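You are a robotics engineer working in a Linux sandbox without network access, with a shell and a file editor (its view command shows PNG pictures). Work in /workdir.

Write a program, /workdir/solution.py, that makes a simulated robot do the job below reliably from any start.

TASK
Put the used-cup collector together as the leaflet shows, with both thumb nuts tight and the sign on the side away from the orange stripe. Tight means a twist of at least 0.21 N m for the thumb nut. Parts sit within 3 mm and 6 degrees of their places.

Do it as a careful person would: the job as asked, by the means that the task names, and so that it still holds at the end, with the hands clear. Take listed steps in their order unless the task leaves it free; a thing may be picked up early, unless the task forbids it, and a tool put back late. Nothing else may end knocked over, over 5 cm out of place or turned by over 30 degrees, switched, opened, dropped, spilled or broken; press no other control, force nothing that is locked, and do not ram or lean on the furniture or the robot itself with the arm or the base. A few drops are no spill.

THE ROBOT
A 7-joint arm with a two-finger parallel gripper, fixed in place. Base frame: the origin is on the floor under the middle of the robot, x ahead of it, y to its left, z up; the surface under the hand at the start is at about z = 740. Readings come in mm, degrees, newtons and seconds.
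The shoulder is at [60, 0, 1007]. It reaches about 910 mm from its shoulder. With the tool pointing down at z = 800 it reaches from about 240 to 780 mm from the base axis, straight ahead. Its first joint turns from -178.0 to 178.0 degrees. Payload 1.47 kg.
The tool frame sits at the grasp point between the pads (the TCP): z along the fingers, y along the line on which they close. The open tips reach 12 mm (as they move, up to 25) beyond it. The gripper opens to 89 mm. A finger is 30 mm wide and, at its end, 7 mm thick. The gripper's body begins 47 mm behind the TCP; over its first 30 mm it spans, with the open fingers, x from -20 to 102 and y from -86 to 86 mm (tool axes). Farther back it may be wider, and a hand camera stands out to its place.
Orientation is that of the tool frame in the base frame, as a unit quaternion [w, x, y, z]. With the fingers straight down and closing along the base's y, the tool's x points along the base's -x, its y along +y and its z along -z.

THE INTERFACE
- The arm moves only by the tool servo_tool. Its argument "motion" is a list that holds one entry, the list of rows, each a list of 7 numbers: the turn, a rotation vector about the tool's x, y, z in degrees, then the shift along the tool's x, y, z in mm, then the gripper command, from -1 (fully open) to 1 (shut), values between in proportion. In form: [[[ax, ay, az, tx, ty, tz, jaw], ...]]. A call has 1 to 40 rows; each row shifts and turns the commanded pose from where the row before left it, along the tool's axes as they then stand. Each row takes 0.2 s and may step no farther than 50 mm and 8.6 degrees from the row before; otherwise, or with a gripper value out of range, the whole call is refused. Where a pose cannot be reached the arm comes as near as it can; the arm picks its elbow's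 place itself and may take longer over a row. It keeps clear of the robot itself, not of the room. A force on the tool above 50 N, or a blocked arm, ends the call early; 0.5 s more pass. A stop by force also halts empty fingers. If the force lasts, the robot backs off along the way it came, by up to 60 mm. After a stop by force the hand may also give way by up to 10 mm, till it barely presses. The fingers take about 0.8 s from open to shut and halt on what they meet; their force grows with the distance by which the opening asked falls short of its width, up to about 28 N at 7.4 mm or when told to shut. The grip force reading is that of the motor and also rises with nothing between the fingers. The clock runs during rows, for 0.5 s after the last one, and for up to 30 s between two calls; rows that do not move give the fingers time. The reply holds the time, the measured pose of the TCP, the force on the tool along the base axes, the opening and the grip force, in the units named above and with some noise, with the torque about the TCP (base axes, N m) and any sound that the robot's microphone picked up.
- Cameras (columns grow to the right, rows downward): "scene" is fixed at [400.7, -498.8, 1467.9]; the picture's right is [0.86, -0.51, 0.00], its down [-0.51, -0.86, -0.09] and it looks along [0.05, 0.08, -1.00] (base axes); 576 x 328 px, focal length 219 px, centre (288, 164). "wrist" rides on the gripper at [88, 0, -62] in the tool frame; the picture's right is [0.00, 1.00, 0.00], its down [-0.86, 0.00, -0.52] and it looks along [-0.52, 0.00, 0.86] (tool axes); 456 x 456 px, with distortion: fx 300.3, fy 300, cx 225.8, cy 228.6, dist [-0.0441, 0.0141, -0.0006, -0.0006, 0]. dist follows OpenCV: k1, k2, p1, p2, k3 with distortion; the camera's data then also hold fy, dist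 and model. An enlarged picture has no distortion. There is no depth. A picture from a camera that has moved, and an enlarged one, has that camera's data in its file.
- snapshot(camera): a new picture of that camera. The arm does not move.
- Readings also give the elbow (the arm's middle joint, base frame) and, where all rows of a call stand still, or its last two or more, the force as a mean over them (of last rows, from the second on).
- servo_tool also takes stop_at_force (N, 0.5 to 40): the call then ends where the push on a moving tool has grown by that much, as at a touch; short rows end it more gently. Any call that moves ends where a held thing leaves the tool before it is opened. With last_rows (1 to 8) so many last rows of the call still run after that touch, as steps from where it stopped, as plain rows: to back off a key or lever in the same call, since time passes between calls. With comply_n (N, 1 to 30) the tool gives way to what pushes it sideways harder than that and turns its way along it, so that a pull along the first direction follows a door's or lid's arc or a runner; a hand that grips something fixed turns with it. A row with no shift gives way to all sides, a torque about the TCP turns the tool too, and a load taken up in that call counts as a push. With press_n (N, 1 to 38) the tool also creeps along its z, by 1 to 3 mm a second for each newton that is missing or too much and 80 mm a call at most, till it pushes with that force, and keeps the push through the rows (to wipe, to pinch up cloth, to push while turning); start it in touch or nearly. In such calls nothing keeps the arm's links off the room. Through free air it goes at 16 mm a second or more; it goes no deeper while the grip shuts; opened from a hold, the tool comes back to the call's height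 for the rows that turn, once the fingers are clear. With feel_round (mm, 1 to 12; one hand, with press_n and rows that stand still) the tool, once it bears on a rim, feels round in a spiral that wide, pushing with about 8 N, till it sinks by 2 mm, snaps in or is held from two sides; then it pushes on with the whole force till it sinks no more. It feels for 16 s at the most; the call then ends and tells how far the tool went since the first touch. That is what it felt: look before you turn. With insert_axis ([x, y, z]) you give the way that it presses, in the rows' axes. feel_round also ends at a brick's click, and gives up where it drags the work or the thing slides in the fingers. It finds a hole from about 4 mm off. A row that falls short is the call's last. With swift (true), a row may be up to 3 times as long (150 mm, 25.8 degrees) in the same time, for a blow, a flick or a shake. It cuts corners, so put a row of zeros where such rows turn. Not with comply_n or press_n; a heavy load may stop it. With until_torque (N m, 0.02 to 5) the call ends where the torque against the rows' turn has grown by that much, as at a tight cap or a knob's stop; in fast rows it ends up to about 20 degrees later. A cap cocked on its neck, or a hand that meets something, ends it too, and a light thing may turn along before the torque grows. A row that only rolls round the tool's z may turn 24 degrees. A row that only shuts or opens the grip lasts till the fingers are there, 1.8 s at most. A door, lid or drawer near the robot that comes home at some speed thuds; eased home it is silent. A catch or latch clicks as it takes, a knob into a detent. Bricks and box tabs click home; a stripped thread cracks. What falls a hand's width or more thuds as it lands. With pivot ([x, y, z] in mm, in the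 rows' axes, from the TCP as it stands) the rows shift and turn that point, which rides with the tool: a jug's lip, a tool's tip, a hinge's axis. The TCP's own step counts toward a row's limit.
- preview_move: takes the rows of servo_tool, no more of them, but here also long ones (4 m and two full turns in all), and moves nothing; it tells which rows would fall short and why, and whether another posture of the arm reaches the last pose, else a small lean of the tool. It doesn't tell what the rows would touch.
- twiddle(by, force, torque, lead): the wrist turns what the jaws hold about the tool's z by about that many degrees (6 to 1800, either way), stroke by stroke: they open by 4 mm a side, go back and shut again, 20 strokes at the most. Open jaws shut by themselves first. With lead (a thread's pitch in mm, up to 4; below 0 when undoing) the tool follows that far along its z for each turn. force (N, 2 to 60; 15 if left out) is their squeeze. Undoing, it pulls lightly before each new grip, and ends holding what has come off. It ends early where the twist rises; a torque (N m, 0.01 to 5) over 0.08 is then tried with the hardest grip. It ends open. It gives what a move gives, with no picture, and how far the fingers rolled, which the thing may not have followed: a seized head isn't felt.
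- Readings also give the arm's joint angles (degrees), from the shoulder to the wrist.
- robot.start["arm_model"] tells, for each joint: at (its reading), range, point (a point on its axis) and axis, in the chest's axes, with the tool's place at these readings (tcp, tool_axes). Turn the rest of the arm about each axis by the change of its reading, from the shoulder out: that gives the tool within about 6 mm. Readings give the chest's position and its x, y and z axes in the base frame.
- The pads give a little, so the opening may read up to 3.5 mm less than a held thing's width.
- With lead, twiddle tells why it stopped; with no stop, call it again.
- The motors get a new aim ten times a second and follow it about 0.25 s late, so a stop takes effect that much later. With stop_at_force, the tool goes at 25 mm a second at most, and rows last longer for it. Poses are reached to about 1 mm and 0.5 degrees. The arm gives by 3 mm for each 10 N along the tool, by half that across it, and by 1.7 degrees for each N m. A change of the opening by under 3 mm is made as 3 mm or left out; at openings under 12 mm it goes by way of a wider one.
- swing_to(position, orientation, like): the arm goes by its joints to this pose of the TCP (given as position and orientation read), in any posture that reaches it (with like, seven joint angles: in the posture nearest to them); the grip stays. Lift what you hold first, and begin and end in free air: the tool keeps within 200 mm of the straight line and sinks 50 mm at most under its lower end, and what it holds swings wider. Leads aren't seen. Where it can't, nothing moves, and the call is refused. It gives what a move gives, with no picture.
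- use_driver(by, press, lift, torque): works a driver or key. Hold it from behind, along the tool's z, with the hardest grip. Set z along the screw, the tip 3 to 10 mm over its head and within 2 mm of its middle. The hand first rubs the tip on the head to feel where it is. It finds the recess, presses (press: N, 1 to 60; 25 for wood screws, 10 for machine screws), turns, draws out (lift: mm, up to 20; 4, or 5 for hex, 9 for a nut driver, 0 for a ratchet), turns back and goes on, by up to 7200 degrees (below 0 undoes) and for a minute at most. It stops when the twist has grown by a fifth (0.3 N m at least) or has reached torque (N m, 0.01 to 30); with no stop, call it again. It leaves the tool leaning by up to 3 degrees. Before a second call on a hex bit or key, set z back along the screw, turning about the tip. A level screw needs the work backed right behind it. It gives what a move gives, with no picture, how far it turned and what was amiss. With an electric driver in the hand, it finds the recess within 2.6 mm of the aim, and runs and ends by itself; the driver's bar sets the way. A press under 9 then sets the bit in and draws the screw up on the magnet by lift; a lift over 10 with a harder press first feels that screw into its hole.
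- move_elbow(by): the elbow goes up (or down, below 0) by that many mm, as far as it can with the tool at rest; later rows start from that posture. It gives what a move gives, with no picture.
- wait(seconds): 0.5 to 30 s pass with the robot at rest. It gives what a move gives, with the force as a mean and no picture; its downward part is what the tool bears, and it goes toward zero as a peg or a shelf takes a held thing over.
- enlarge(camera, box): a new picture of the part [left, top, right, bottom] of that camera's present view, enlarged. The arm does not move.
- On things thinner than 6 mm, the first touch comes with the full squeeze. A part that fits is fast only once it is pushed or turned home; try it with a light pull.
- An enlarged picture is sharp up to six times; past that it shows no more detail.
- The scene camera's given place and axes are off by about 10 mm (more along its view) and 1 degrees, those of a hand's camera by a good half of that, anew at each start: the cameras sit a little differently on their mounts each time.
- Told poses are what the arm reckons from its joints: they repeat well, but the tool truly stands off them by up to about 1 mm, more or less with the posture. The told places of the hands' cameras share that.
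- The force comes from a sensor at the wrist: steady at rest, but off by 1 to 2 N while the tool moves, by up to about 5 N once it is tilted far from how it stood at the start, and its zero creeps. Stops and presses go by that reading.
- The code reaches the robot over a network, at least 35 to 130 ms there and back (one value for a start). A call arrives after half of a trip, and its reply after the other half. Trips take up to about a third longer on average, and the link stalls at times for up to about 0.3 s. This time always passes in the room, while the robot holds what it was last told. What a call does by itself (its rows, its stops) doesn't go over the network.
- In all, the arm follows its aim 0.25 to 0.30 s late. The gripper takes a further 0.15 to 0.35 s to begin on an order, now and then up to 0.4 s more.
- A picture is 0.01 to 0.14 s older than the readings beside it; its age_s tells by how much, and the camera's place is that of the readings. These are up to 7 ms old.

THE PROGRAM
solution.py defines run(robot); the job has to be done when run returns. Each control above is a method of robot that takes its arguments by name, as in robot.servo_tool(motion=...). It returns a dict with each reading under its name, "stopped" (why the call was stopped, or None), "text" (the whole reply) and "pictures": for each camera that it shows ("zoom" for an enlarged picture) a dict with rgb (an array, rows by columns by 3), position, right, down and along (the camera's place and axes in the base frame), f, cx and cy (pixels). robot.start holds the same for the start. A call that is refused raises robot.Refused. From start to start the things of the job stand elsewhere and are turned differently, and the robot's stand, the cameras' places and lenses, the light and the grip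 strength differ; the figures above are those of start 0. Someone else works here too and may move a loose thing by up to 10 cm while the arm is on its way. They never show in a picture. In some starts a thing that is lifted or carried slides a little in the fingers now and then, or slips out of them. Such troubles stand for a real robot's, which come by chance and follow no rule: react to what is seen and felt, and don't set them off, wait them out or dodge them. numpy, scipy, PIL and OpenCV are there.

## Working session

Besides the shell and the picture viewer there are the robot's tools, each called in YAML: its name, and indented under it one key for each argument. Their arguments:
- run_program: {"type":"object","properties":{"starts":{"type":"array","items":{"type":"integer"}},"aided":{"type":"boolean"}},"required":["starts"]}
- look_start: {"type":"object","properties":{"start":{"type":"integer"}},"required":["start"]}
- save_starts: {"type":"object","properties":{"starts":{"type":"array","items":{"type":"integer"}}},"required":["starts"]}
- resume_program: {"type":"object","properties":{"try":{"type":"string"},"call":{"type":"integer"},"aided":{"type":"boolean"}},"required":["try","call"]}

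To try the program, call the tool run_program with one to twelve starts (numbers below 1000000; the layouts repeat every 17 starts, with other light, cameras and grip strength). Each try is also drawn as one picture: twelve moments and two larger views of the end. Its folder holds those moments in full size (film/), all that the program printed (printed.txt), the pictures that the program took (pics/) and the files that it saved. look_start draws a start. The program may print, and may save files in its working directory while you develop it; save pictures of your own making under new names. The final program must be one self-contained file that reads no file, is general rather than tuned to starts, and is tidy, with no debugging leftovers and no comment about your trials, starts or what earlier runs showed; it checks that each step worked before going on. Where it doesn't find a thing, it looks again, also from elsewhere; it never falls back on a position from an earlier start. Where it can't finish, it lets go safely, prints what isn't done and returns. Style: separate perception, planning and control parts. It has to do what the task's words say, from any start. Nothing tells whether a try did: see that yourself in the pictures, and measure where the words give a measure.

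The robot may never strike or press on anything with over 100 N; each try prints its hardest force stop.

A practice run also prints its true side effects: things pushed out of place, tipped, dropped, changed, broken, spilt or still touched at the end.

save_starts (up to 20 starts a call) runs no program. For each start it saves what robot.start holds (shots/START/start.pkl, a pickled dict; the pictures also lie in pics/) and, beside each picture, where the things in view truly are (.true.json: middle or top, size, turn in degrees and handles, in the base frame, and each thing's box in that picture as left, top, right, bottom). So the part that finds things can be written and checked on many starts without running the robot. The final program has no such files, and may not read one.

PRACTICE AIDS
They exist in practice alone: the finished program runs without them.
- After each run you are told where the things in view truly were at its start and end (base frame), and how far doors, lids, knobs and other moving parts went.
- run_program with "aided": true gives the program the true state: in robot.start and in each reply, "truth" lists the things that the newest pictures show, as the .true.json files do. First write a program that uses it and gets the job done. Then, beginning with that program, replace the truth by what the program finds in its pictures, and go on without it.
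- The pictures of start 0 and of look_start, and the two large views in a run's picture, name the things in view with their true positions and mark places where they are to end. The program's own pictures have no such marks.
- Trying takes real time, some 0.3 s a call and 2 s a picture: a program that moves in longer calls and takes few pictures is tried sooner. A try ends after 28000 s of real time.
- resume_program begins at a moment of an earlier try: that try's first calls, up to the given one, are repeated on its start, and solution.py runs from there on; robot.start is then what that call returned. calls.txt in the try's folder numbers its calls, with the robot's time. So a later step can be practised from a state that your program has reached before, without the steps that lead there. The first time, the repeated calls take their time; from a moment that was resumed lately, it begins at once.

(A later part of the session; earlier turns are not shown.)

```bash
cd /workdir; cat > dev/lib0.py <<'E'
import numpy as np, cv2, pickle, json
from scipy.spatial.transform import Rotation as Rot

def quat_R(q): return Rot.from_quat([q[1],q[2],q[3],q[0]]).as_matrix()
def R_quat(R):
    q=Rot.from_matrix(R).as_quat(); return [float(q[3]),float(q[0]),float(q[1]),float(q[2])]
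def Rz(a): return Rot.from_euler('z',a,degrees=True).as_matrix()
def Ry(a): return Rot.from_euler('y',a,degrees=True).as_matrix()
def Rx(a): return Rot.from_euler('x',a,degrees=True).as_matrix()
DOWN=np.diag([-1.,1,-1])
def down(yaw,pitch=0): return Rz(yaw)@Ry(-pitch)@DOWN
class Arm:
    def __init__(s,robot):
        s.r=robot; s.last=robot.start; s.jaw=-1.; s.sync()
    def sync(s):
        s.p=np.array(s.last['position'],float); s.R=quat_R(s.last['orientation'])
    def rows(s,p,R,step=40,ang=8,jaw=None):
        jaw=s.jaw if jaw is None else jaw
        rv=Rot.from_matrix(s.R.T@R).as_rotvec(); d=np.array(p)-s.p
        n=int(max(1,np.ceil(np.linalg.norm(d)/step),np.ceil(np.degrees(np.linalg.norm(rv))/ang)))
        out=[];Rc=s.R.copy()
        for i in range(n):
            out.append([*np.degrees(rv/n),*(Rc.T@d/n),jaw]); Rc=Rc@Rot.from_rotvec(rv/n).as_matrix()
        return [[float(x) for x in r] for r in out]
    def move(s,p,R=None,step=40,**kw):
        R=s.R if R is None else R
        rows=s.rows(p,R,step)
        for i in range(0,len(rows),40):
            s.last=s.r.servo_tool(motion=[rows[i:i+40]],**kw)
        s.sync()
        print('move',np.round(p,1),'->',s.p,'err',np.round(s.p-p,1),round(np.degrees(Rot.from_matrix(s.R.T@R).magnitude()),2),s.last['stopped'],s.last['force'],s.last['joint angles'],s.last['time_s'],list(s.last['pictures']))
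        return s.last
    def look(s,target,dist,yaw,pitch=0):
        R=down(yaw,pitch); al=R@np.array([-.5163,0,.8564])
        p=np.array(target)-al*dist-R@np.array([88,0,-62.])
        s.move(p,R)
        return s.r.snapshot(camera='wrist')
E
cat dev/lib0.py > solution.py; cat >> solution.py <<'E'
def run(robot):
    a=Arm(robot)
    print([m for m in dir(robot) if not m.startswith('_')])
    a.move([400,50,1060],down(0))
    print(a.last['text'])
    r=a.look([744,50,973],420,0,30)
    print(r['text'], r.keys())
    for box in ([0,60,228,288],[228,60,456,288],[114,0,342,228],[114,150,342,378]):
        r=robot.enlarge(camera='wrist',box=box)
        print(r['text'],{k:(v.shape if k=='rgb' else v) for k,v in r['pictures']['zoom'].items()})
E
```

```text
(no output)
```

run_program:
  starts: [6]
  aided: true

```text
start 6: the program ran to its end; ended at 4 s after 7 calls; force stops 0; side effects: none; picture: runs/003_start6/film.png
truly, at the start (base frame, mm): drain bottle middle [547.0, -172.0, 800.0], turned -82.0 degrees; top plate middle [395.0, 50.0, 761.0], turned -90.0 degrees; cup tube middle [362.0, 405.0, 805.0], turned -133.0 degrees; cup tube middle [541.0, 305.0, 805.0], turned 51.0 degrees; drain funnel middle [734.0, -206.0, 775.0], turned -57.0 degrees; strainer middle [399.0, -200.0, 752.0], turned -53.0 degrees; cup sign middle [466.0, -285.0, 795.0], turned -90.0 degrees; thumb nut middle [394.0, -307.0, 747.0], turned -36.0 degrees; thumb nut middle [473.0, -169.0, 747.0], turned -149.0 degrees; cup collector base middle [560.0, 50.0, 824.0], turned -90.0 degrees; cup collector leaflet middle [744.0, 50.0, 973.0], turned -90.0 degrees
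truly, at the end (base frame, mm): drain bottle middle [547.0, -172.0, 800.0], turned -82.0 degrees; top plate middle [395.0, 50.0, 761.0], turned -90.0 degrees; cup tube middle [362.0, 405.0, 805.0], turned -133.0 degrees; cup tube middle [541.0, 305.0, 805.0], turned 51.0 degrees; drain funnel middle [734.0, -206.0, 775.0], turned -57.0 degrees; strainer middle [399.0, -200.0, 752.0], turned -53.0 degrees; cup sign middle [466.0, -285.0, 795.0], turned -90.0 degrees; thumb nut middle [394.0, -307.0, 747.0], turned -36.0 degrees; thumb nut middle [473.0, -169.0, 747.0], turned -149.0 degrees; cup collector leaflet middle [744.0, 50.0, 973.0], turned -90.0 degrees; cup collector base middle [560.0, 50.0, 824.0], turned -90.0 degrees
['Refused', 'start']
move [ 400   50 1060] -> [ 400.    49.8 1060.3] err [ 0.  -0.2  0.3] 0.16 None [-0.2, -0.4, -0.3] [-77.2, -60.7, 49.8, 122.6, 42.9, 102.1, 143.9] 1.6 []
time_s: 1.6
position: [400.0, 49.8, 1060.3]
orientation: [0.0, -0.001, 1.0, -0.001]
force: [-0.2, -0.4, -0.3]
ft_torque: [0.07, -0.04, -0.01]
grip_width: 88.8
finger_force: 0.0
joint angles: [-77.2, -60.7, 49.8, 122.6, 42.9, 102.1, 143.9]
elbow: [46.1, 242.1, 1179.8]
joints allow a turn about the tool's z of: [60.0, -360.0]
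chest position: [-0.2, -0.2, 1007.0]
chest axes: [[1.0, 0.0001, 0.0], [-0.0001, 1.0, 0.0], [0.0, 0.0, 1.0]]
move [ 483.6   50.  1166.4] -> [ 483.6   49.3 1166.9] err [ 0.  -0.7  0.5] 0.58 None [-0.1, -0.2, -0.5] [-77.5, -62.5, 42.4, 119.4, 57.7, 86.4, 144.4] 3.1 []
taken dict_keys(['stopped', 'text', 'taken', 'truth', 'pictures'])
1.95 times; it has an f, cx and cy of its own {'position': array([ 378. ,   49.9, 1177.5]), 'right': array([0.0075, 1.    , 0.006 ]), 'down': array([ 0.4851, -0.0088,  0.8744]), 'along': array([ 0.8744, -0.0036, -0.4851]), 'f': 584.6, 'cx': 451.5, 'cy': 337.3, 'age_s': 0.026, 'rgb': (456, 456, 3)}
1.94 times; it has an f, cx and cy of its own {'position': array([ 377.9,   50. , 1177.6]), 'right': array([0.0074, 1.    , 0.006 ]), 'down': array([ 0.4849, -0.0088,  0.8745]), 'along': array([ 0.8745, -0.0035, -0.485 ]), 'f': 582.1, 'cx': -4.4, 'cy': 337.1, 'age_s': 0.029, 'rgb': (456, 456, 3)}
1.95 times; it has an f, cx and cy of its own {'position': array([ 377.9,   50. , 1177.6]), 'right': array([0.0074, 1.    , 0.006 ]), 'down': array([ 0.4849, -0.0087,  0.8745]), 'along': array([ 0.8746, -0.0035, -0.4849]), 'f': 585.3, 'cx': 223.2, 'cy': 457.0, 'age_s': 0.043, 'rgb': (456, 456, 3)}
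1.97 times; it has an f, cx and cy of its own {'position': array([ 377.8,   50. , 1177.5]), 'right': array([0.0074, 1.    , 0.006 ]), 'down': array([ 0.4849, -0.0087,  0.8745]), 'along': array([ 0.8745, -0.0035, -0.485 ]), 'f': 590.8, 'cx': 223.2, 'cy': 156.3, 'age_s': 0.023, 'rgb': (456, 456, 3)}
```

```bash
cd /workdir; ls -R runs/003_start6 | head -60; cat runs/003_start6/calls.txt
```

```text
runs/003_start6:
calls.txt
film
film.png
pics
printed.txt
solution.py

runs/003_start6/film:
00_0s.png
01_0s.png
02_0s.png
03_0s.png
04_0s.png
05_0s.png
06_4s.png
07_4s.png
08_4s.png
09_4s.png
10_4s.png
11_4s.png

runs/003_start6/pics:
000_scene.json
000_scene.png
000_wrist.json
000_wrist.png
003_wrist.json
003_wrist.png
004_zoom.json
004_zoom.png
005_zoom.json
005_zoom.png
006_zoom.json
006_zoom.png
007_zoom.json
007_zoom.png
1 1.6 s servo_tool
2 3.1 s servo_tool
3 3.2 s snapshot
4 3.3 s enlarge
5 3.4 s enlarge
6 3.4 s enlarge
7 3.5 s enlarge
```

View /workdir/runs/003_start6/film.png

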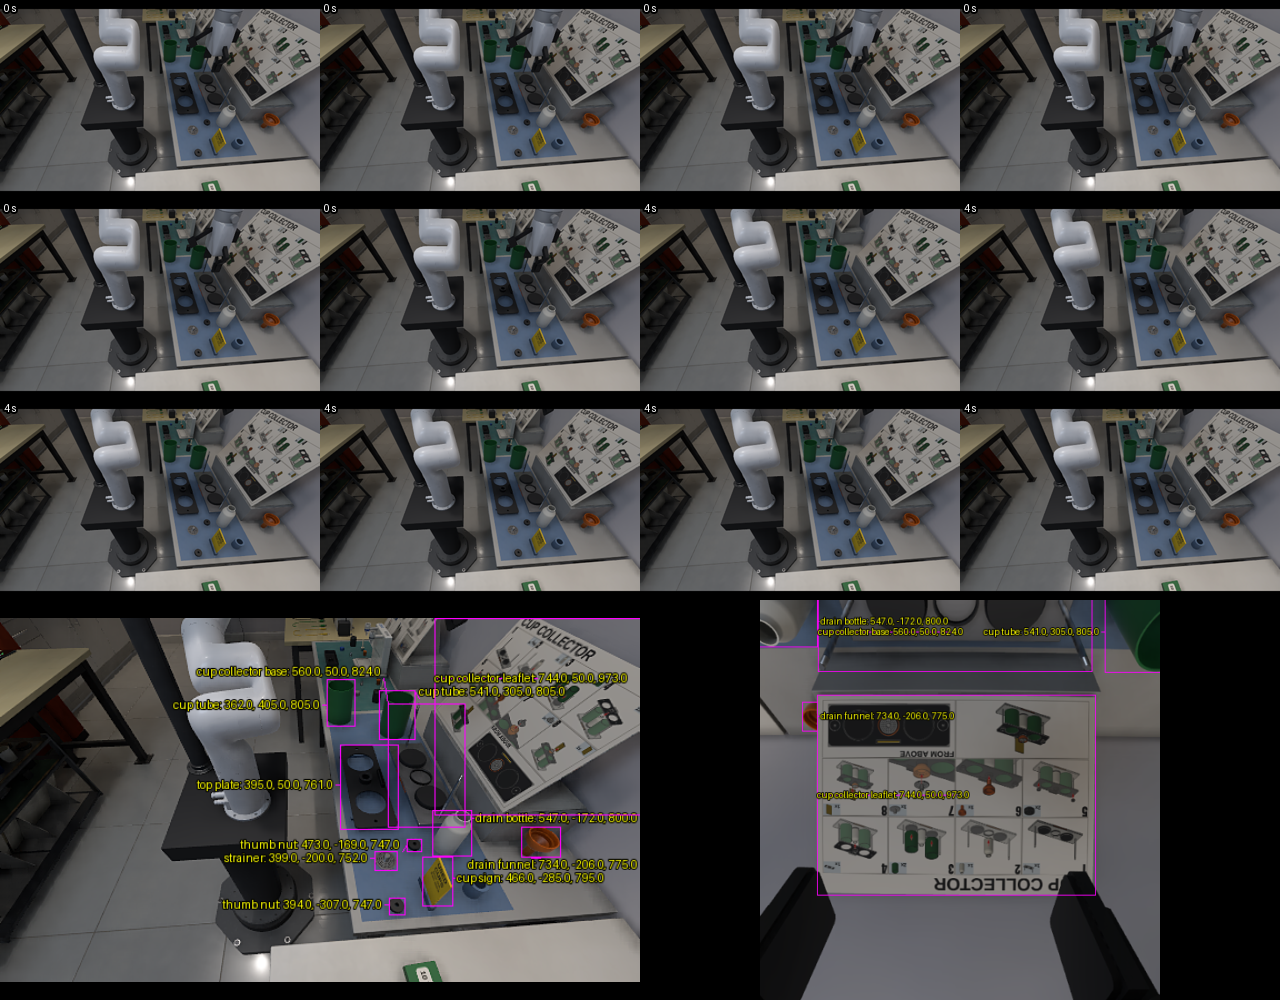

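```bash
cd /workdir; cat dev/lib0.py > solution.py; cat >> solution.py <<'E'
def run(robot):
    a=Arm(robot)
    a.move([400,50,1060],down(0))
    r=a.look([744,50,973],420,0,30)
    for y in (250,175,105):
        for x in (300,224,148,72):
            r=robot.enlarge(camera='wrist',box=[x-2,y,x+80,y+82])
    T=robot.start['truth']
    def look(t,d,yaw,pitch,half):
        a.look(t,d,yaw,pitch)
        robot.enlarge(camera='wrist',box=[226-half,228-half,226+half,228+half])
    look([560,50,760],400,0,0,150)
    look([395,50,760],380,0,-20,150)
    look([395,50,760],380,0,0,60)
    look([399,-200,752],300,0,0,40)
    look([473,-169,752],300,0,0,40)
    look([466,-285,790],300,0,0,80)
    look([547,-172,800],300,0,0,80)
    look([734,-206,775],300,0,0,60)
    look([560,-285,750],300,0,0,60)
    look([541,305,805],400,0,0,80)
E
```

```text
(no output)
```

run_program:
  starts: [6]
  aided: true

```text
start 6: the program ran to its end; ended at 25 s after 45 calls; force stops 0; side effects: none; picture: runs/004_start6/film.png
truly, at the start (base frame, mm): drain bottle middle [547.0, -172.0, 800.0], turned -82.0 degrees; top plate middle [395.0, 50.0, 761.0], turned -90.0 degrees; cup tube middle [362.0, 405.0, 805.0], turned -133.0 degrees; cup tube middle [541.0, 305.0, 805.0], turned 51.0 degrees; drain funnel middle [734.0, -206.0, 775.0], turned -57.0 degrees; strainer middle [399.0, -200.0, 752.0], turned -53.0 degrees; cup sign middle [466.0, -285.0, 795.0], turned -90.0 degrees; thumb nut middle [394.0, -307.0, 747.0], turned -36.0 degrees; thumb nut middle [473.0, -169.0, 747.0], turned -149.0 degrees; cup collector base middle [560.0, 50.0, 824.0], turned -90.0 degrees; cup collector leaflet middle [744.0, 50.0, 973.0], turned -90.0 degrees
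truly, at the end (base frame, mm): drain bottle middle [547.0, -172.0, 800.0], turned -82.0 degrees; top plate middle [395.0, 50.0, 761.0], turned -90.0 degrees; cup tube middle [362.0, 405.0, 805.0], turned -133.0 degrees; cup tube middle [541.0, 305.0, 805.0], turned 51.0 degrees; drain funnel middle [734.0, -206.0, 775.0], turned -57.0 degrees; strainer middle [399.0, -200.0, 752.0], turned -53.0 degrees; cup sign middle [466.0, -285.0, 795.0], turned -90.0 degrees; thumb nut middle [394.0, -307.0, 747.0], turned -36.0 degrees; thumb nut middle [473.0, -169.0, 747.0], turned -149.0 degrees; tap bonnet middle [530.0, 520.0, 763.0], turned -90.0 degrees; cup collector leaflet middle [744.0, 50.0, 973.0], turned -90.0 degrees; grey tap button middle [460.0, 580.0, 748.0], turned -90.0 degrees; drip float middle [380.0, 580.0, 752.0], turned -90.0 degrees; cup collector base middle [560.0, 50.0, 824.0], turned -90.0 degrees
move [ 400   50 1060] -> [ 399.8   50.3 1059.7] err [-0.2  0.3 -0.3] 0.16 None [-0.2, -0.2, -0.3] [-77.0, -60.7, 49.9, 122.7, 42.9, 101.9, 144.0] 1.6 []
move [ 483.6   50.  1166.4] -> [ 483.6   48.7 1167.3] err [ 0.  -1.3  0.9] 0.46 None [-0.3, -0.2, -0.5] [-77.2, -62.5, 42.3, 119.6, 57.6, 85.9, 144.4] 3.1 []
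move [ 441.5   50.  1040.6] -> [ 440.4   50.4 1039.5] err [-1.1  0.4 -1.1] 0.38 None [-0.4, 0.2, 0.1] [-82.1, -57.6, 57.4, 119.6, 45.8, 97.4, 145.2] 5.4 []
move [ 383.4   50.  1044.5] -> [ 385.    49.9 1044.6] err [ 1.6 -0.1  0.1] 0.27 None [0.6, -0.1, -0.6] [-87.0, -51.7, 62.6, 111.8, 33.5, 113.1, 146.3] 6.8 []
move [ 286.8   50.  1023.4] -> [ 286.    50.1 1023.2] err [-0.8  0.1 -0.2] 0.49 None [-0.2, 0.2, 0.0] [-67.0, -81.3, 37.4, 142.7, 40.4, 110.4, 136.2] 8.4 []
move [ 332.1 -200.   946.9] -> [ 330.6 -200.3  947.9] err [-1.5 -0.3  1. ] 0.38 None [0.0, -0.1, -0.1] [-100.2, -44.9, 53.9, 141.4, 36.2, 73.1, 111.6] 10.6 []
move [ 406.1 -169.   946.9] -> [ 406.8 -168.9  947.1] err [0.7 0.1 0.2] 0.51 None [0.0, -0.3, 0.1] [-102.6, -42.2, 65.0, 133.0, 39.5, 72.4, 121.8] 12.0 []
move [ 399.1 -285.   984.9] -> [ 399.4 -286.2  985. ] err [ 0.3 -1.2  0.1] 0.28 None [0.0, 0.6, 0.0] [-125.4, -28.7, 73.9, 118.6, 28.7, 72.2, 116.9] 13.7 []
move [ 480.1 -172.   994.9] -> [ 480.1 -171.1  995.4] err [-0.   0.9  0.5] 0.11 None [0.3, -0.1, 0.1] [-114.5, -35.4, 76.2, 114.5, 35.1, 77.8, 130.2] 15.3 []
move [ 667.1 -206.   969.9] -> [ 667.5 -207.   970.2] err [ 0.4 -1.   0.3] 0.16 None [-0.1, 0.1, -0.1] [-164.9, -52.4, 113.9, 63.4, 46.4, 89.2, 140.2] 17.1 []
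move [ 493.1 -285.   944.9] -> [ 493.6 -284.   943.9] err [ 0.5  1.  -1. ] 0.2 None [-0.1, -0.3, 0.1] [-146.7, -38.1, 97.5, 105.7, 39.9, 73.1, 119.1] 19.6 []
move [ 422.5  305.  1085.6] -> [ 423.3  303.8 1084.8] err [ 0.8 -1.2 -0.8] 0.11 None [0.1, 0.1, 0.0] [-79.5, -68.5, 58.3, 92.7, 63.9, 118.0, 174.9] 24.4 []
```

```bash
cd /workdir; cat > dev/mont.py <<'E'
import sys,cv2,numpy as np,os
def mont(ims,nc):
    ims=list(ims)
    h=max(i.shape[0] for i in ims); w=max(i.shape[1] for i in ims)
    ims=[cv2.copyMakeBorder(i,0,h-i.shape[0],0,w-i.shape[1],0) for i in ims]
    while len(ims)%nc: ims=ims+[np.zeros_like(ims[0])]
    return np.vstack([np.hstack(ims[i:i+nc]) for i in range(0,len(ims),nc)])
if __name__=='__main__':
    out,nc,mode=sys.argv[1],int(sys.argv[2]),sys.argv[3]
    ims=[]
    for f in sys.argv[4:]:
        im=cv2.imread(f)
        if 'r' in mode: im=im[::-1,::-1].copy()
        if 'g' in mode: im=(255*(im/255.)**0.6).astype(np.uint8)
        if 'h' in mode: im=cv2.resize(im,None,fx=.5,fy=.5,interpolation=cv2.INTER_AREA)
        if 'l' in mode: cv2.putText(im,os.path.basename(f)[:-4],(3,14),0,0.5,(0,0,255),1)
        ims.append(im)
    cv2.imwrite(out,mont(ims,nc))
E
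ls runs/004_start6/pics/*.png | tr '\n' ' '; python3 dev/mont.py dev/m1.png 4 r runs/004_start6/pics/0{04,05,06,07,08,09,10,11,12,13,14,15}_zoom.png; python3 dev/mont.py dev/m2.png 4 gl $(ls runs/004_start6/pics/*zoom.png | tail -10)
```

```text
runs/004_start6/pics/000_scene.png runs/004_start6/pics/000_wrist.png runs/004_start6/pics/003_wrist.png runs/004_start6/pics/004_zoom.png runs/004_start6/pics/005_zoom.png runs/004_start6/pics/006_zoom.png runs/004_start6/pics/007_zoom.png runs/004_start6/pics/008_zoom.png runs/004_start6/pics/009_zoom.png runs/004_start6/pics/010_zoom.png runs/004_start6/pics/011_zoom.png runs/004_start6/pics/012_zoom.png runs/004_start6/pics/013_zoom.png runs/004_start6/pics/014_zoom.png runs/004_start6/pics/015_zoom.png runs/004_start6/pics/018_wrist.png runs/004_start6/pics/019_zoom.png runs/004_start6/pics/021_wrist.png runs/004_start6/pics/022_zoom.png runs/004_start6/pics/024_wrist.png runs/004_start6/pics/025_zoom.png runs/004_start6/pics/028_wrist.png runs/004_start6/pics/029_zoom.png runs/004_start6/pics/031_wrist.png runs/004_start6/pics/032_zoom.png runs/004_start6/pics/034_wrist.png runs/004_start6/pics/035_zoom.png runs/004_start6/pics/037_wrist.png runs/004_start6/pics/038_zoom.png runs/004_start6/pics/041_wrist.png runs/004_start6/pics/042_zoom.png runs/004_start6/pics/044_wrist.png runs/004_start6/pics/045_zoom.png runs/004_start6/pics/048_wrist.png runs/004_start6/pics/049_zoom.png 
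```

View /workdir/dev/m1.png

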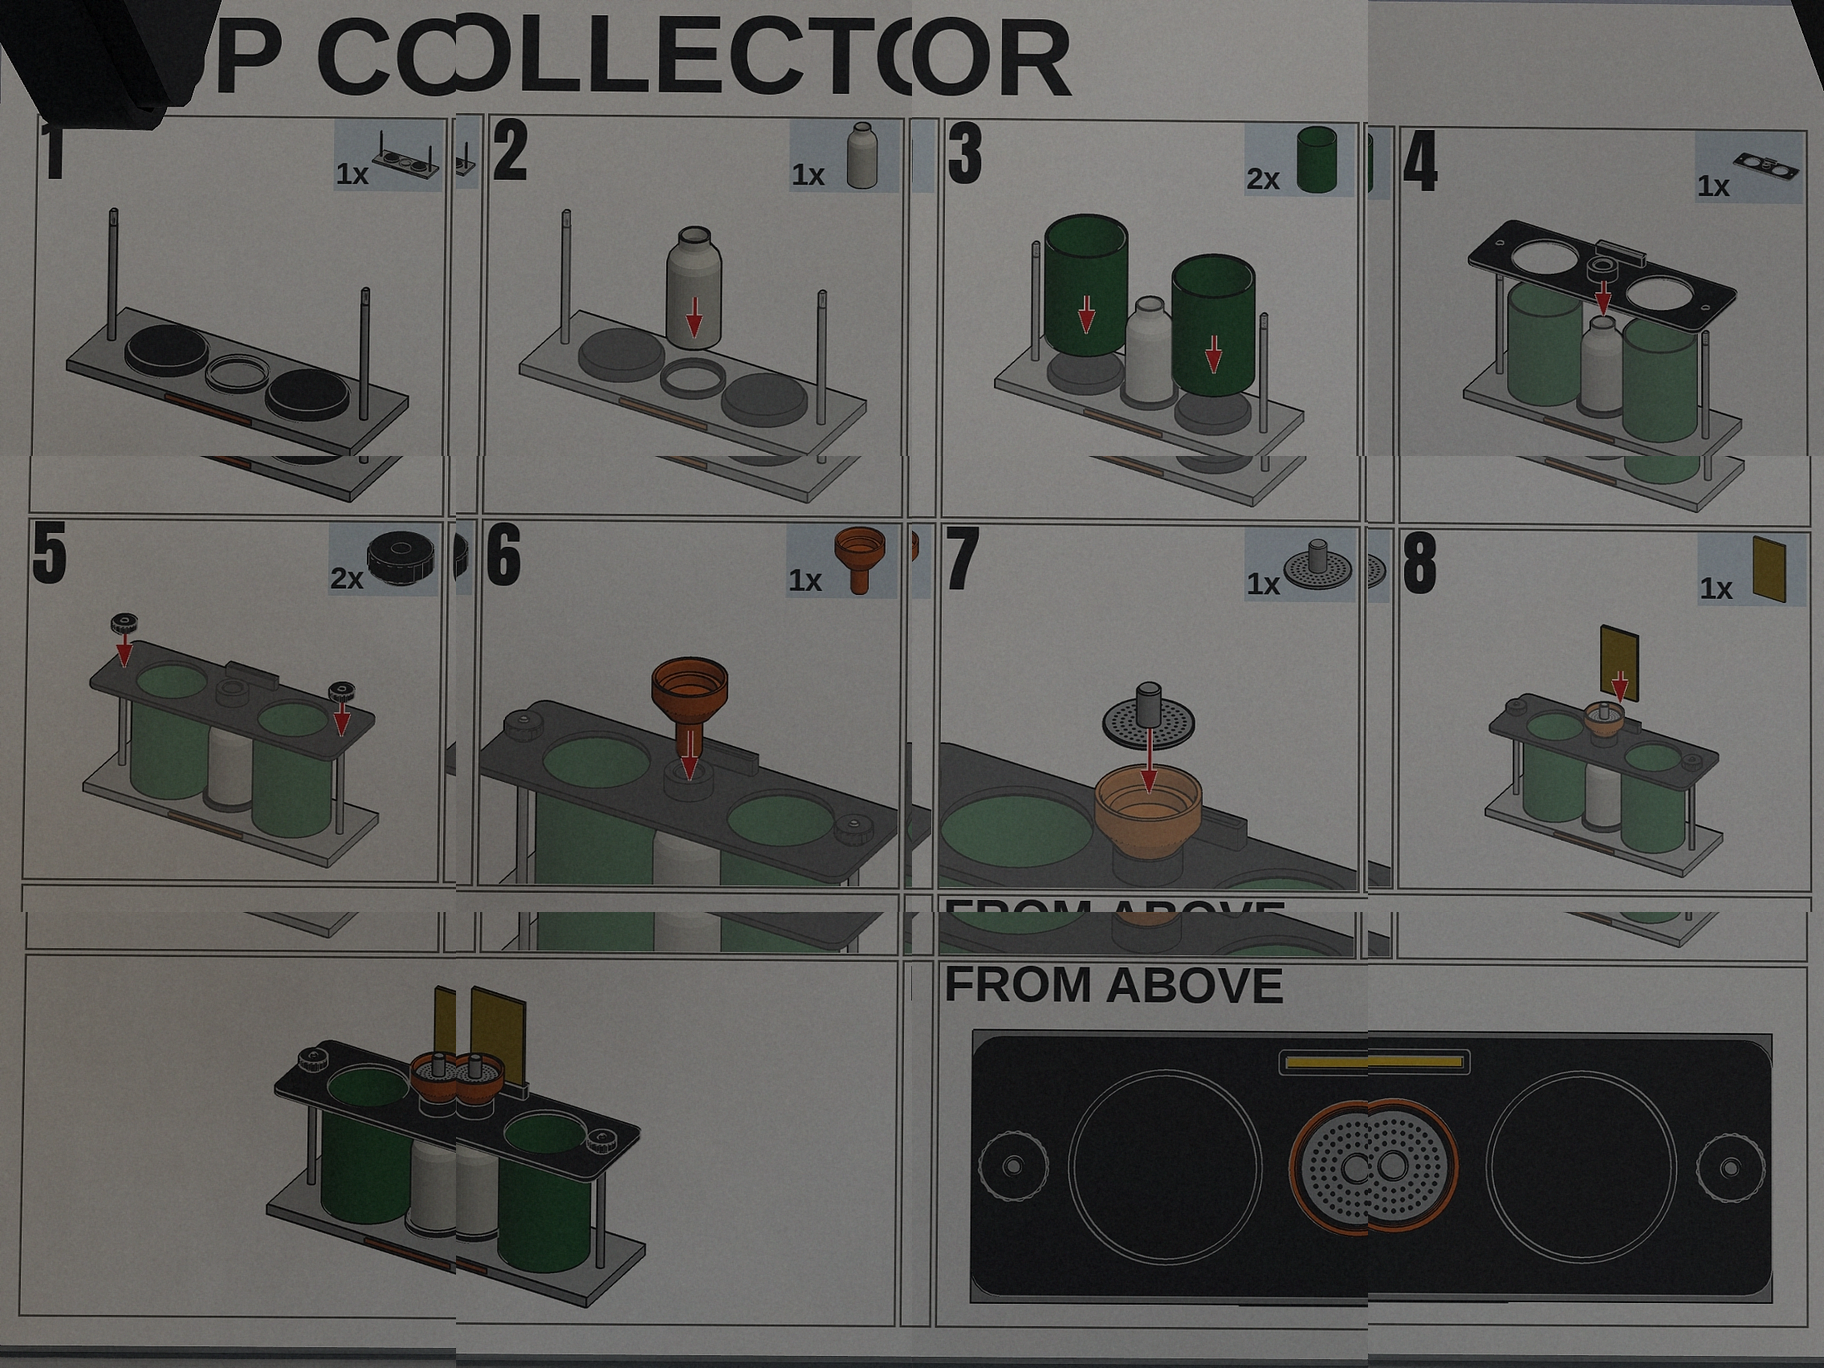

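View /workdir/dev/m2.png

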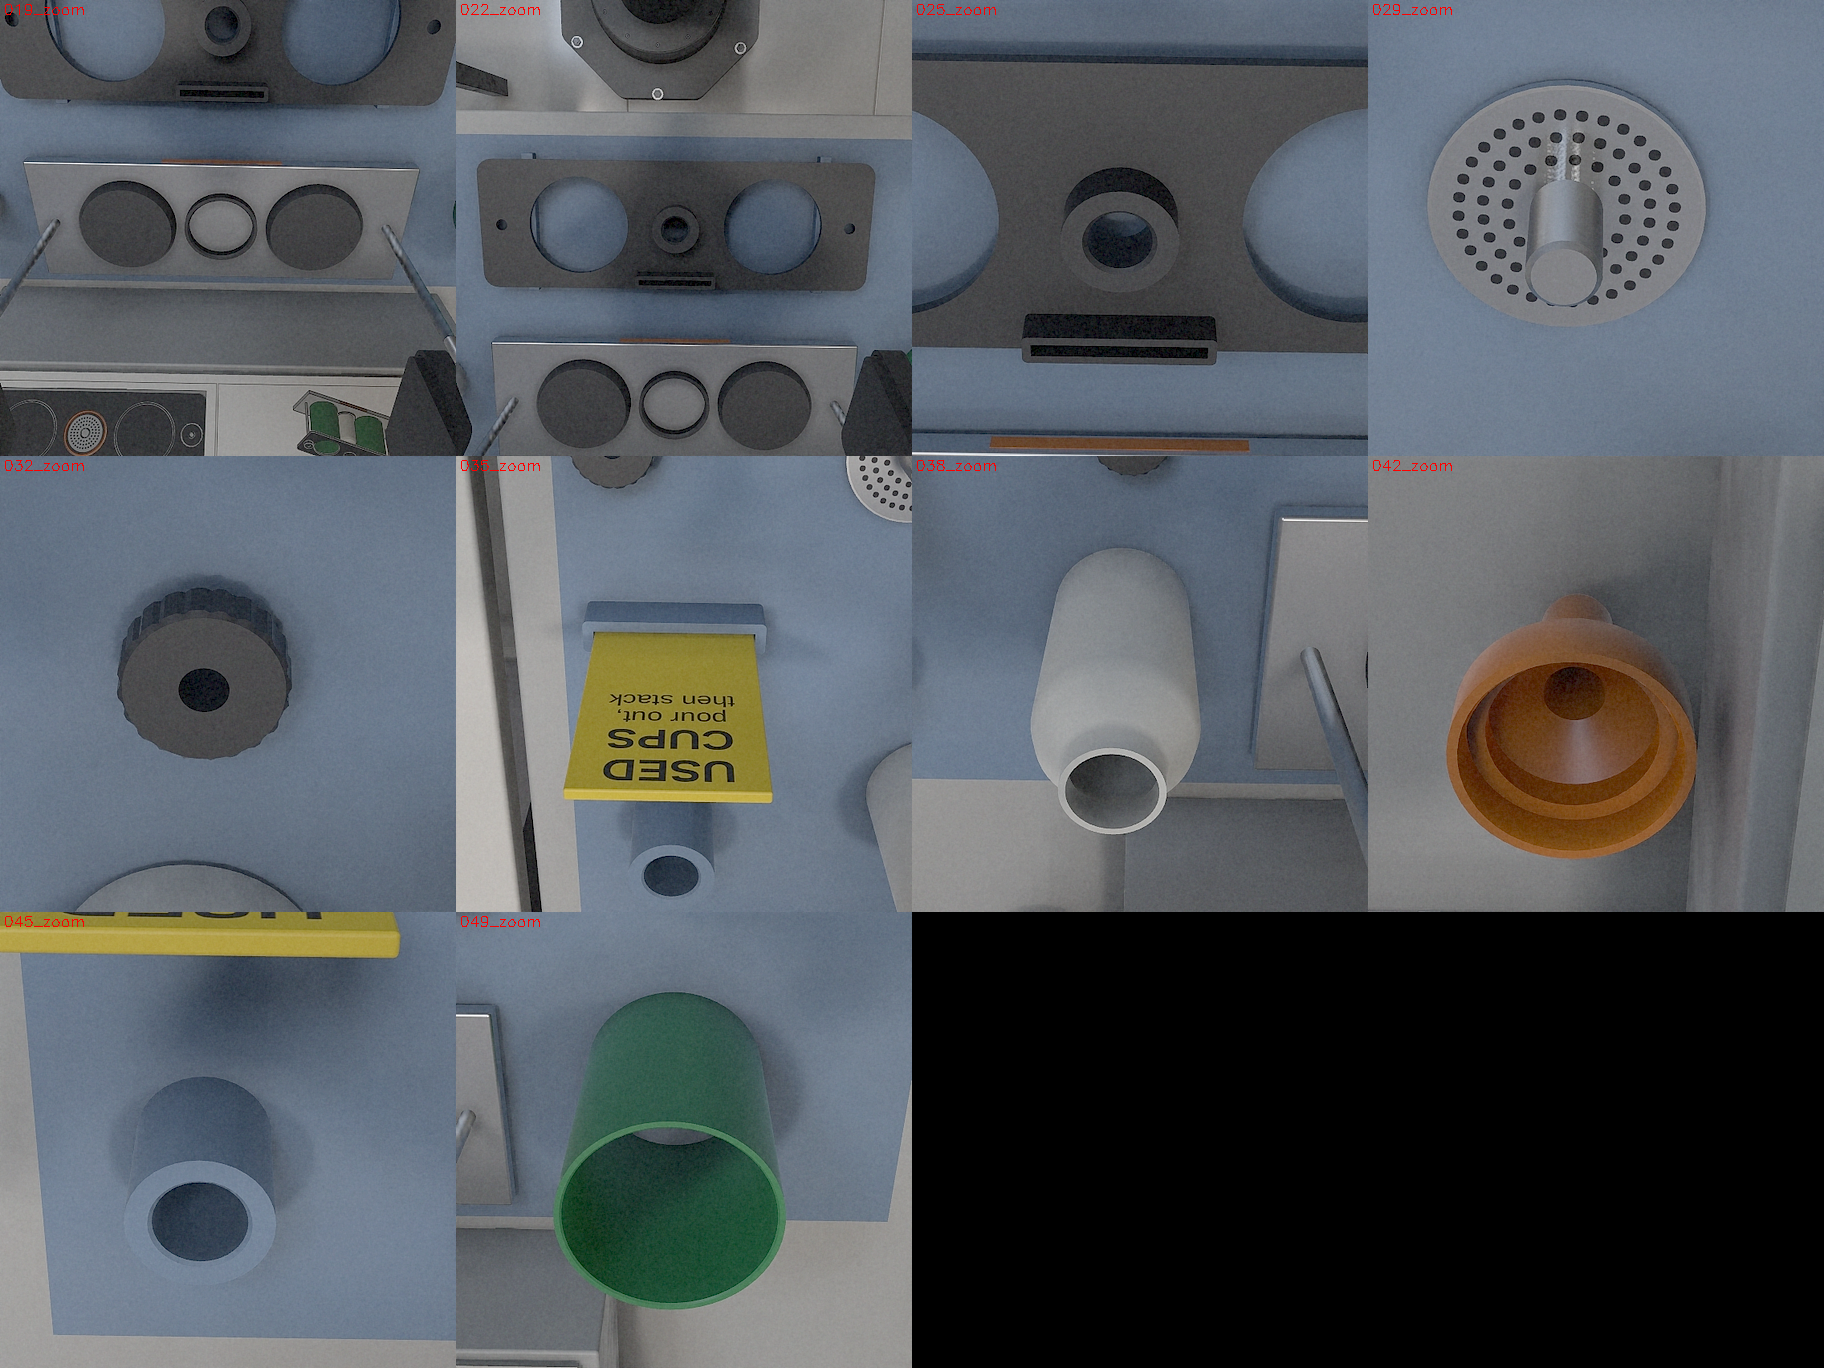

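```bash
cd /workdir; cat >> dev/lib0.py <<'E'
    def swing(s,p,R):
        az=np.degrees(np.arctan2(p[1],p[0]-60)); yaw=np.degrees(np.arctan2(R[1,1],R[0,1]))-90
        j7=(180+az-yaw+180)%360-180
        s.last=s.r.swing_to(position=[float(x) for x in p],orientation=R_quat(R),like=[float(az),-10,0,105,0,80,float(j7)])
        s.sync(); print('swing',np.round(p,1),'->',s.p,s.last['stopped'],s.last['joint angles'],s.last['time_s'])
    def grip(s,jaw,n=1):
        s.jaw=jaw
        s.last=s.r.servo_tool(motion=[[[0,0,0,0,0,0,jaw]]*n]); s.sync()
        print('grip',jaw,s.last['grip_width'],s.last['finger_force'],s.last['time_s'])
LOG=[]
def keep(tag,a,r):
    for c,p in r['pictures'].items():
        LOG.append(dict(tag=tag,cam=c,pic=p,read={k:v for k,v in a.last.items() if k not in('pictures','text')},truth=r.get('truth')))
def zoom(a,tag,half,cx=226,cy=228):
    r=a.r.enlarge(camera='wrist',box=[cx-half,cy-half,cx+half,cy+half]); keep(tag,a,r)
def dump(): pickle.dump(LOG,open('log.pkl','wb'))
E
cat dev/lib0.py > solution.py; cat >> solution.py <<'E'
def run(robot):
    a=Arm(robot)
    a.move([400,0,1150],down(0))
    a.swing([400,0,1150],down(180))
    print(a.last['text'])
    # small-move behaviour
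    for d in ([0,0,0],[0,0,0],[.3,0,0],[.3,0,0],[-.3,0,0],[0,1,0],[0,-1,0],[0,0,1],[0,0,-1],[5,0,0],[0,0,0],[0,0,0]):
        p0=a.p.copy()
        a.last=robot.servo_tool(motion=[[[0,0,0,*d,-1]]]); a.sync(); print(d,np.round(a.R.T@(a.p-p0),2),a.last['time_s'],a.last['orientation'])
    for tgt in ([450,30,1100],[400,-100,1050]):
        for k in range(4): a.move(tgt,down(180))
    def look(tag,t,d,yaw,pitch,half):
        R=down(yaw,pitch); al=R@np.array([-.5163,0,.8564])
        p=np.array(t)-al*d-R@np.array([88,0,-62.])
        a.move(p,R); a.last=robot.wait(seconds=0.5); a.sync()
        zoom(a,tag,half)
    B=[560,50,790]
    for yaw,pitch in ((180,-31),(180,-15),(180,0),(135,0),(90,0),(90,-31),(225,0),(270,0),(270,-31)):
        look('base',B,380,yaw,pitch,170)
    a.move([400,0,1150],down(180))
    for j in (-1,-.5,0,.5,1):
        a.grip(j); keep('fingers',a,robot.snapshot(camera='wrist'))
    robot.enlarge(camera='scene',box=[200,0,576,214])
    # tip reach
    a.move([440,210,1000],down(180))
    a.move([400,280,1000],down(90))
    a.move([400,280,1000],down(180))
    a.move([400,0,1000],down(180))
    a.move([400,-300,1000],down(90))
    keep('x',a,robot.snapshot(camera='scene'))
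    robot.enlarge(camera='scene',box=[240,80,576,271])
    dump()
E
```

```text
(no output)
```

run_program:
  starts: [6]
  aided: true

```text
start 6: the program ran to its end; ended at 74 s after 68 calls; force stops 0; side effects: none; picture: runs/005_start6/film.png
truly, at the start (base frame, mm): drain bottle middle [547.0, -172.0, 800.0], turned -82.0 degrees; top plate middle [395.0, 50.0, 761.0], turned -90.0 degrees; cup tube middle [362.0, 405.0, 805.0], turned -133.0 degrees; cup tube middle [541.0, 305.0, 805.0], turned 51.0 degrees; drain funnel middle [734.0, -206.0, 775.0], turned -57.0 degrees; strainer middle [399.0, -200.0, 752.0], turned -53.0 degrees; cup sign middle [466.0, -285.0, 795.0], turned -90.0 degrees; thumb nut middle [394.0, -307.0, 747.0], turned -36.0 degrees; thumb nut middle [473.0, -169.0, 747.0], turned -149.0 degrees; cup collector base middle [560.0, 50.0, 824.0], turned -90.0 degrees; cup collector leaflet middle [744.0, 50.0, 973.0], turned -90.0 degrees
truly, at the end (base frame, mm): drain bottle middle [547.0, -172.0, 800.0], turned -82.0 degrees; top plate middle [395.0, 50.0, 761.0], turned -90.0 degrees; cup tube middle [362.0, 405.0, 805.0], turned -133.0 degrees; cup tube middle [541.0, 305.0, 805.0], turned 51.0 degrees; drain funnel middle [734.0, -206.0, 775.0], turned -57.0 degrees; strainer middle [399.0, -200.0, 752.0], turned -53.0 degrees; cup sign middle [466.0, -285.0, 795.0], turned -90.0 degrees; thumb nut middle [394.0, -307.0, 747.0], turned -36.0 degrees; thumb nut middle [473.0, -169.0, 747.0], turned -149.0 degrees; green tea pack middle [410.0, -460.0, 749.0], turned -86.0 degrees
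0.5] err [0.6 0.1 0.5] 0.26 None [0.3, -0.1, 0.1] [-5.5, -24.7, -8.7, 126.8, -3.8, 77.5, -12.7] 22.3 []
move [ 517.1   50.  1071.5] -> [ 516.6   50.4 1070.8] err [-0.5  0.4 -0.7] 0.3 None [-0.1, 0.0, 0.2] [-0.3, -25.8, 7.1, 136.4, -1.0, 38.6, 7.8] 24.1 []
move [ 596.3   50.  1072.5] -> [ 596.3   49.5 1071.6] err [-0.  -0.5 -0.9] 0.31 None [-0.4, 0.0, -0.6] [-0.9, -0.3, 6.6, 104.6, -1.5, 61.0, 6.2] 26.3 []
move [ 668.2   50.  1053.4] -> [ 667.9   49.9 1052.9] err [-0.3 -0.1 -0.5] 0.36 None [0.1, -0.4, -0.5] [0.6, 29.2, 6.4, 63.4, -3.1, 87.6, 6.6] 28.6 []
move [ 636.5  -26.5 1053.4] -> [ 636.3  -26.5 1053.7] err [-0.2  0.   0.3] 0.18 None [-0.1, 0.1, -0.2] [-1.3, 20.4, -1.7, 76.2, 0.6, 83.2, 41.9] 31.6 []
move [ 560.   -58.2 1053.4] -> [ 559.9  -58.4 1053.2] err [-0.1 -0.2 -0.2] 0.18 None [-0.3, 0.0, 0.1] [0.1, 4.6, -7.1, 97.4, 0.5, 78.0, 83.1] 34.5 []
move [ 560.    92.9 1071.5] -> [ 560.5   91.5 1072.4] err [ 0.5 -1.4  0.9] 0.43 None [-0.3, -0.3, -0.2] [19.8, 14.0, 4.8, 85.1, -29.0, 94.4, 116.1] 37.1 []
move [ 636.5  126.5 1053.4] -> [ 636.4  125.9 1053.6] err [-0.1 -0.6  0.2] 0.42 None [-0.2, 0.3, 0.6] [2.4, 24.3, 14.1, 71.3, -5.9, 85.2, -29.7] 42.5 []
move [ 560.   158.2 1053.4] -> [ 559.9  158.5 1053.4] err [-0.1  0.3 -0. ] 0.24 None [0.0, -0.2, 0.0] [-1.0, 9.8, 20.8, 91.3, -3.7, 79.8, -69.9] 45.4 []
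move [ 560.     7.1 1071.5] -> [ 560.1    7.  1071. ] err [ 0.1 -0.1 -0.5] 0.27 None [-0.1, 0.0, -0.1] [-21.0, 7.0, 8.4, 95.4, 29.4, 85.6, -107.2] 48.1 []
move [ 400    0 1150] -> [ 3.9970e+02 -2.0000e-01  1.1507e+03] err [-0.3 -0.2  0.7] 0.26 None [0.0, 0.2, 0.2] [-30.2, -26.6, 21.2, 109.8, 9.4, 95.2, -10.1] 52.2 []
grip -1 88.8 0.2 53.1
grip -0.5 66.7 0.0 54.4
grip 0 43.9 0.0 55.6
grip 0.5 22.1 0.0 57.1
grip 1 0.0 22.6 58.8
move [ 440  210 1000] -> [441.  209.1 999.9] err [ 1.  -0.9 -0.1] 0.26 None [0.1, -0.2, -0.1] [-25.8, -12.6, 50.5, 119.7, 10.5, 68.8, 20.1] 61.8 []
move [ 400  280 1000] -> [400.4 280.4 999.8] err [ 0.4  0.4 -0.2] 0.72 None [-0.2, -0.1, -0.2] [-40.3, -24.9, 69.8, 118.0, 24.0, 72.3, 110.0] 64.9 []
move [ 400  280 1000] -> [ 399.9  280.5 1000. ] err [-0.1  0.5  0. ] 0.28 None [0.0, -0.1, -0.1] [-21.1, -12.5, 56.2, 118.5, 11.3, 69.0, 30.3] 68.0 []
move [ 400    0 1000] -> [399.4   1.1 999.7] err [-0.6  1.1 -0.3] 0.28 None [0.0, -0.1, 0.0] [-26.9, -29.0, 22.8, 136.5, 11.5, 71.2, -10.5] 71.0 []
move [ 400 -300 1000] -> [ 400.2 -301.1 1000.4] err [ 0.2 -1.1  0.4] 0.27 None [-0.2, 0.3, 0.3] [-55.6, -4.4, 13.6, 116.3, 1.3, 67.7, 47.6] 74.0 []
```

```bash
cd /workdir; ls runs/005_start6; head -42 runs/005_start6/printed.txt | cut -c1-200; python3 dev/mont.py dev/m1.png 5 gl $(ls runs/005_start6/pics/*.png | tail -n +3)
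```

```text
calls.txt
film
film.png
log.pkl
pics
printed.txt
solution.py
move [ 400    0 1150] -> [ 3.9990e+02 -1.0000e-01  1.1505e+03] err [-0.1 -0.1  0.5] 0.2 None [-0.2, -0.3, 0.1] [-85.2, -50.6, 44.8, 107.0, 35.4, 109.7, 140.5] 1.6 []
swing [ 400    0 1150] -> [ 4.0040e+02 -4.0000e-01  1.1497e+03] None [-0.3, -24.2, 0.3, 110.3, 0.0, 93.9, -0.3] 5.2
time_s: 5.2
position: [400.4, -0.4, 1149.7]
orientation: [0.001, 1.0, 0.002, 0.0]
force: [0.3, -0.3, -0.1]
ft_torque: [0.04, 0.04, 0.01]
grip_width: 88.8
finger_force: 0.1
joint angles: [-0.3, -24.2, 0.3, 110.3, 0.0, 93.9, -0.3]
elbow: [-12.0, 0.9, 1295.9]
chest position: [-0.2, -0.2, 1007.0]
chest axes: [[1.0, 0.0, 0.0], [0.0, 1.0, 0.0], [0.0, 0.0, 1.0]]
[0, 0, 0] [-0.2  0.  -0.2] 6.0 [0.001, 1.0, 0.001, 0.001]
[0, 0, 0] [ 0.1 -0.1  0. ] 6.8 [0.001, 1.0, 0.001, 0.001]
[0.3, 0, 0] [-0.   0.1  0. ] 7.6 [0.001, 1.0, 0.001, 0.001]
[0.3, 0, 0] [0. 0. 0.] 8.4 [0.001, 1.0, 0.001, 0.001]
[-0.3, 0, 0] [ 0.  -0.1 -0. ] 9.2 [0.001, 1.0, 0.001, 0.001]
[0, 1, 0] [-0.1  1.1 -0.1] 10.0 [0.001, 1.0, 0.001, 0.001]
[0, -1, 0] [ 0.  -1.1  0.2] 10.8 [0.001, 1.0, 0.001, 0.001]
[0, 0, 1] [0.2 0.1 1.1] 11.7 [0.001, 1.0, 0.001, 0.001]
[0, 0, -1] [-0.2  0.1 -1.3] 12.5 [0.001, 1.0, 0.001, 0.001]
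[5, 0, 0] [ 5.5  -0.79  0.5 ] 13.3 [0.001, 1.0, 0.001, 0.0]
[0, 0, 0] [-0.1  0.  -0.1] 14.1 [0.001, 1.0, 0.001, 0.001]
[0, 0, 0] [0. 0. 0.] 14.9 [0.001, 1.0, 0.001, 0.001]
move [ 450   30 1100] -> [ 449.7   30.4 1100.6] err [-0.3  0.4  0.6] 0.26 None [0.0, 0.0, 0.0] [0.8, -16.4, 3.1, 111.8, 0.8, 84.8, 3.7] 15.9 []
move [ 450   30 1100] -> [ 449.5   30.  1099.5] err [-0.5  0.  -0.5] 0.11 None [-0.3, -0.3, 0.2] [0.8, -16.6, 3.0, 112.2, 0.8, 84.5, 3.6] 16.7 []
move [ 450   30 1100] -> [ 450.6   30.2 1100.5] err [0.6 0.2 0.5] 0.49 None [0.3, 0.4, -0.4] [0.8, -16.7, 2.9, 112.2, 1.1, 84.2, 3.4] 17.6 []
move [ 450   30 1100] -> [ 449.6   28.9 1099.7] err [-0.4 -1.1 -0.3] 0.11 None [-0.1, -0.1, -0.1] [0.7, -16.7, 2.9, 112.2, 0.8, 84.5, 3.5] 18.5 []
move [ 400 -100 1050] -> [ 399.3 -100.  1050.5] err [-0.7  0.   0.5] 0.11 None [0.0, -0.1, -0.1] [-5.6, -24.7, -8.8, 126.8, -3.7, 77.8, -12.8] 19.9 []
move [ 400 -100 1050] -> [ 400.2 -100.  1050.4] err [0.2 0.  0.4] 0.16 None [-0.2, -0.2, 0.1] [-5.5, -24.5, -8.7, 126.6, -3.8, 77.7, -12.7] 20.7 []
move [ 400 -100 1050] -> [ 400.5  -99.7 1049.4] err [ 0.5  0.3 -0.6] 0.11 None [-0.2, 0.2, -0.1] [-5.5, -24.5, -8.7, 126.8, -3.8, 77.5, -12.7] 21.5 []
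move [ 400 -100 1050] -> [ 400.6  -99.9 1050.5] err [0.6 0.1 0.5] 0.26 None [0.3, -0.1, 0.1] [-5.5, -24.7, -8.7, 126.8, -3.8, 77.5, -12.7] 22.3 []
move [ 517.1   50.  1071.5] -> [ 516.6   50.4 1070.8] err [-0.5  0.4 -0.7] 0.3 None [-0.1, 0.0, 0.2] [-0.3, -25.8, 7.1, 136.4, -1.0, 38.6, 7.8] 24.1 []
move [ 596.3   50.  1072.5] -> [ 596.3   49.5 1071.6] err [-0.  -0.5 -0.9] 0.31 None [-0.4, 0.0, -0.6] [-0.9, -0.3, 6.6, 104.6, -1.5, 61.0, 6.2] 26.3 []
move [ 668.2   50.  1053.4] -> [ 667.9   49.9 1052.9] err [-0.3 -0.1 -0.5] 0.36 None [0.1, -0.4, -0.5] [0.6, 29.2, 6.4, 63.4, -3.1, 87.6, 6.6] 28.6 []
move [ 636.5  -26.5 1053.4] -> [ 636.3  -26.5 1053.7] err [-0.2  0.   0.3] 0.18 None [-0.1, 0.1, -0.2] [-1.3, 20.4, -1.7, 76.2, 0.6, 83.2, 41.9] 31.6 []
move [ 560.   -58.2 1053.4] -> [ 559.9  -58.4 1053.2] err [-0.1 -0.2 -0.2] 0.18 None [-0.3, 0.0, 0.1] [0.1, 4.6, -7.1, 97.4, 0.5, 78.0, 83.1] 34.5 []
move [ 560.    92.9 1071.5] -> [ 560.5   91.5 1072.4] err [ 0.5 -1.4  0.9] 0.43 None [-0.3, -0.3, -0.2] [19.8, 14.0, 4.8, 85.1, -29.0, 94.4, 116.1] 37.1 []
move [ 636.5  126.5 1053.4] -> [ 636.4  125.9 1053.6] err [-0.1 -0.6  0.2] 0.42 None [-0.2, 0.3, 0.6] [2.4, 24.3, 14.1, 71.3, -5.9, 85.2, -29.7] 42.5 []
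move [ 560.   158.2 1053.4] -> [ 559.9  158.5 1053.4] err [-0.1  0.3 -0. ] 0.24 None [0.0, -0.2, 0.0] [-1.0, 9.8, 20.8, 91.3, -3.7, 79.8, -69.9] 45.4 []
move [ 560.     7.1 1071.5] -> [ 560.1    7.  1071. ] err [ 0.1 -0.1 -0.5] 0.27 None [-0.1, 0.0, -0.1] [-21.0, 7.0, 8.4, 95.4, 29.4, 85.6, -107.2] 48.1 []
```

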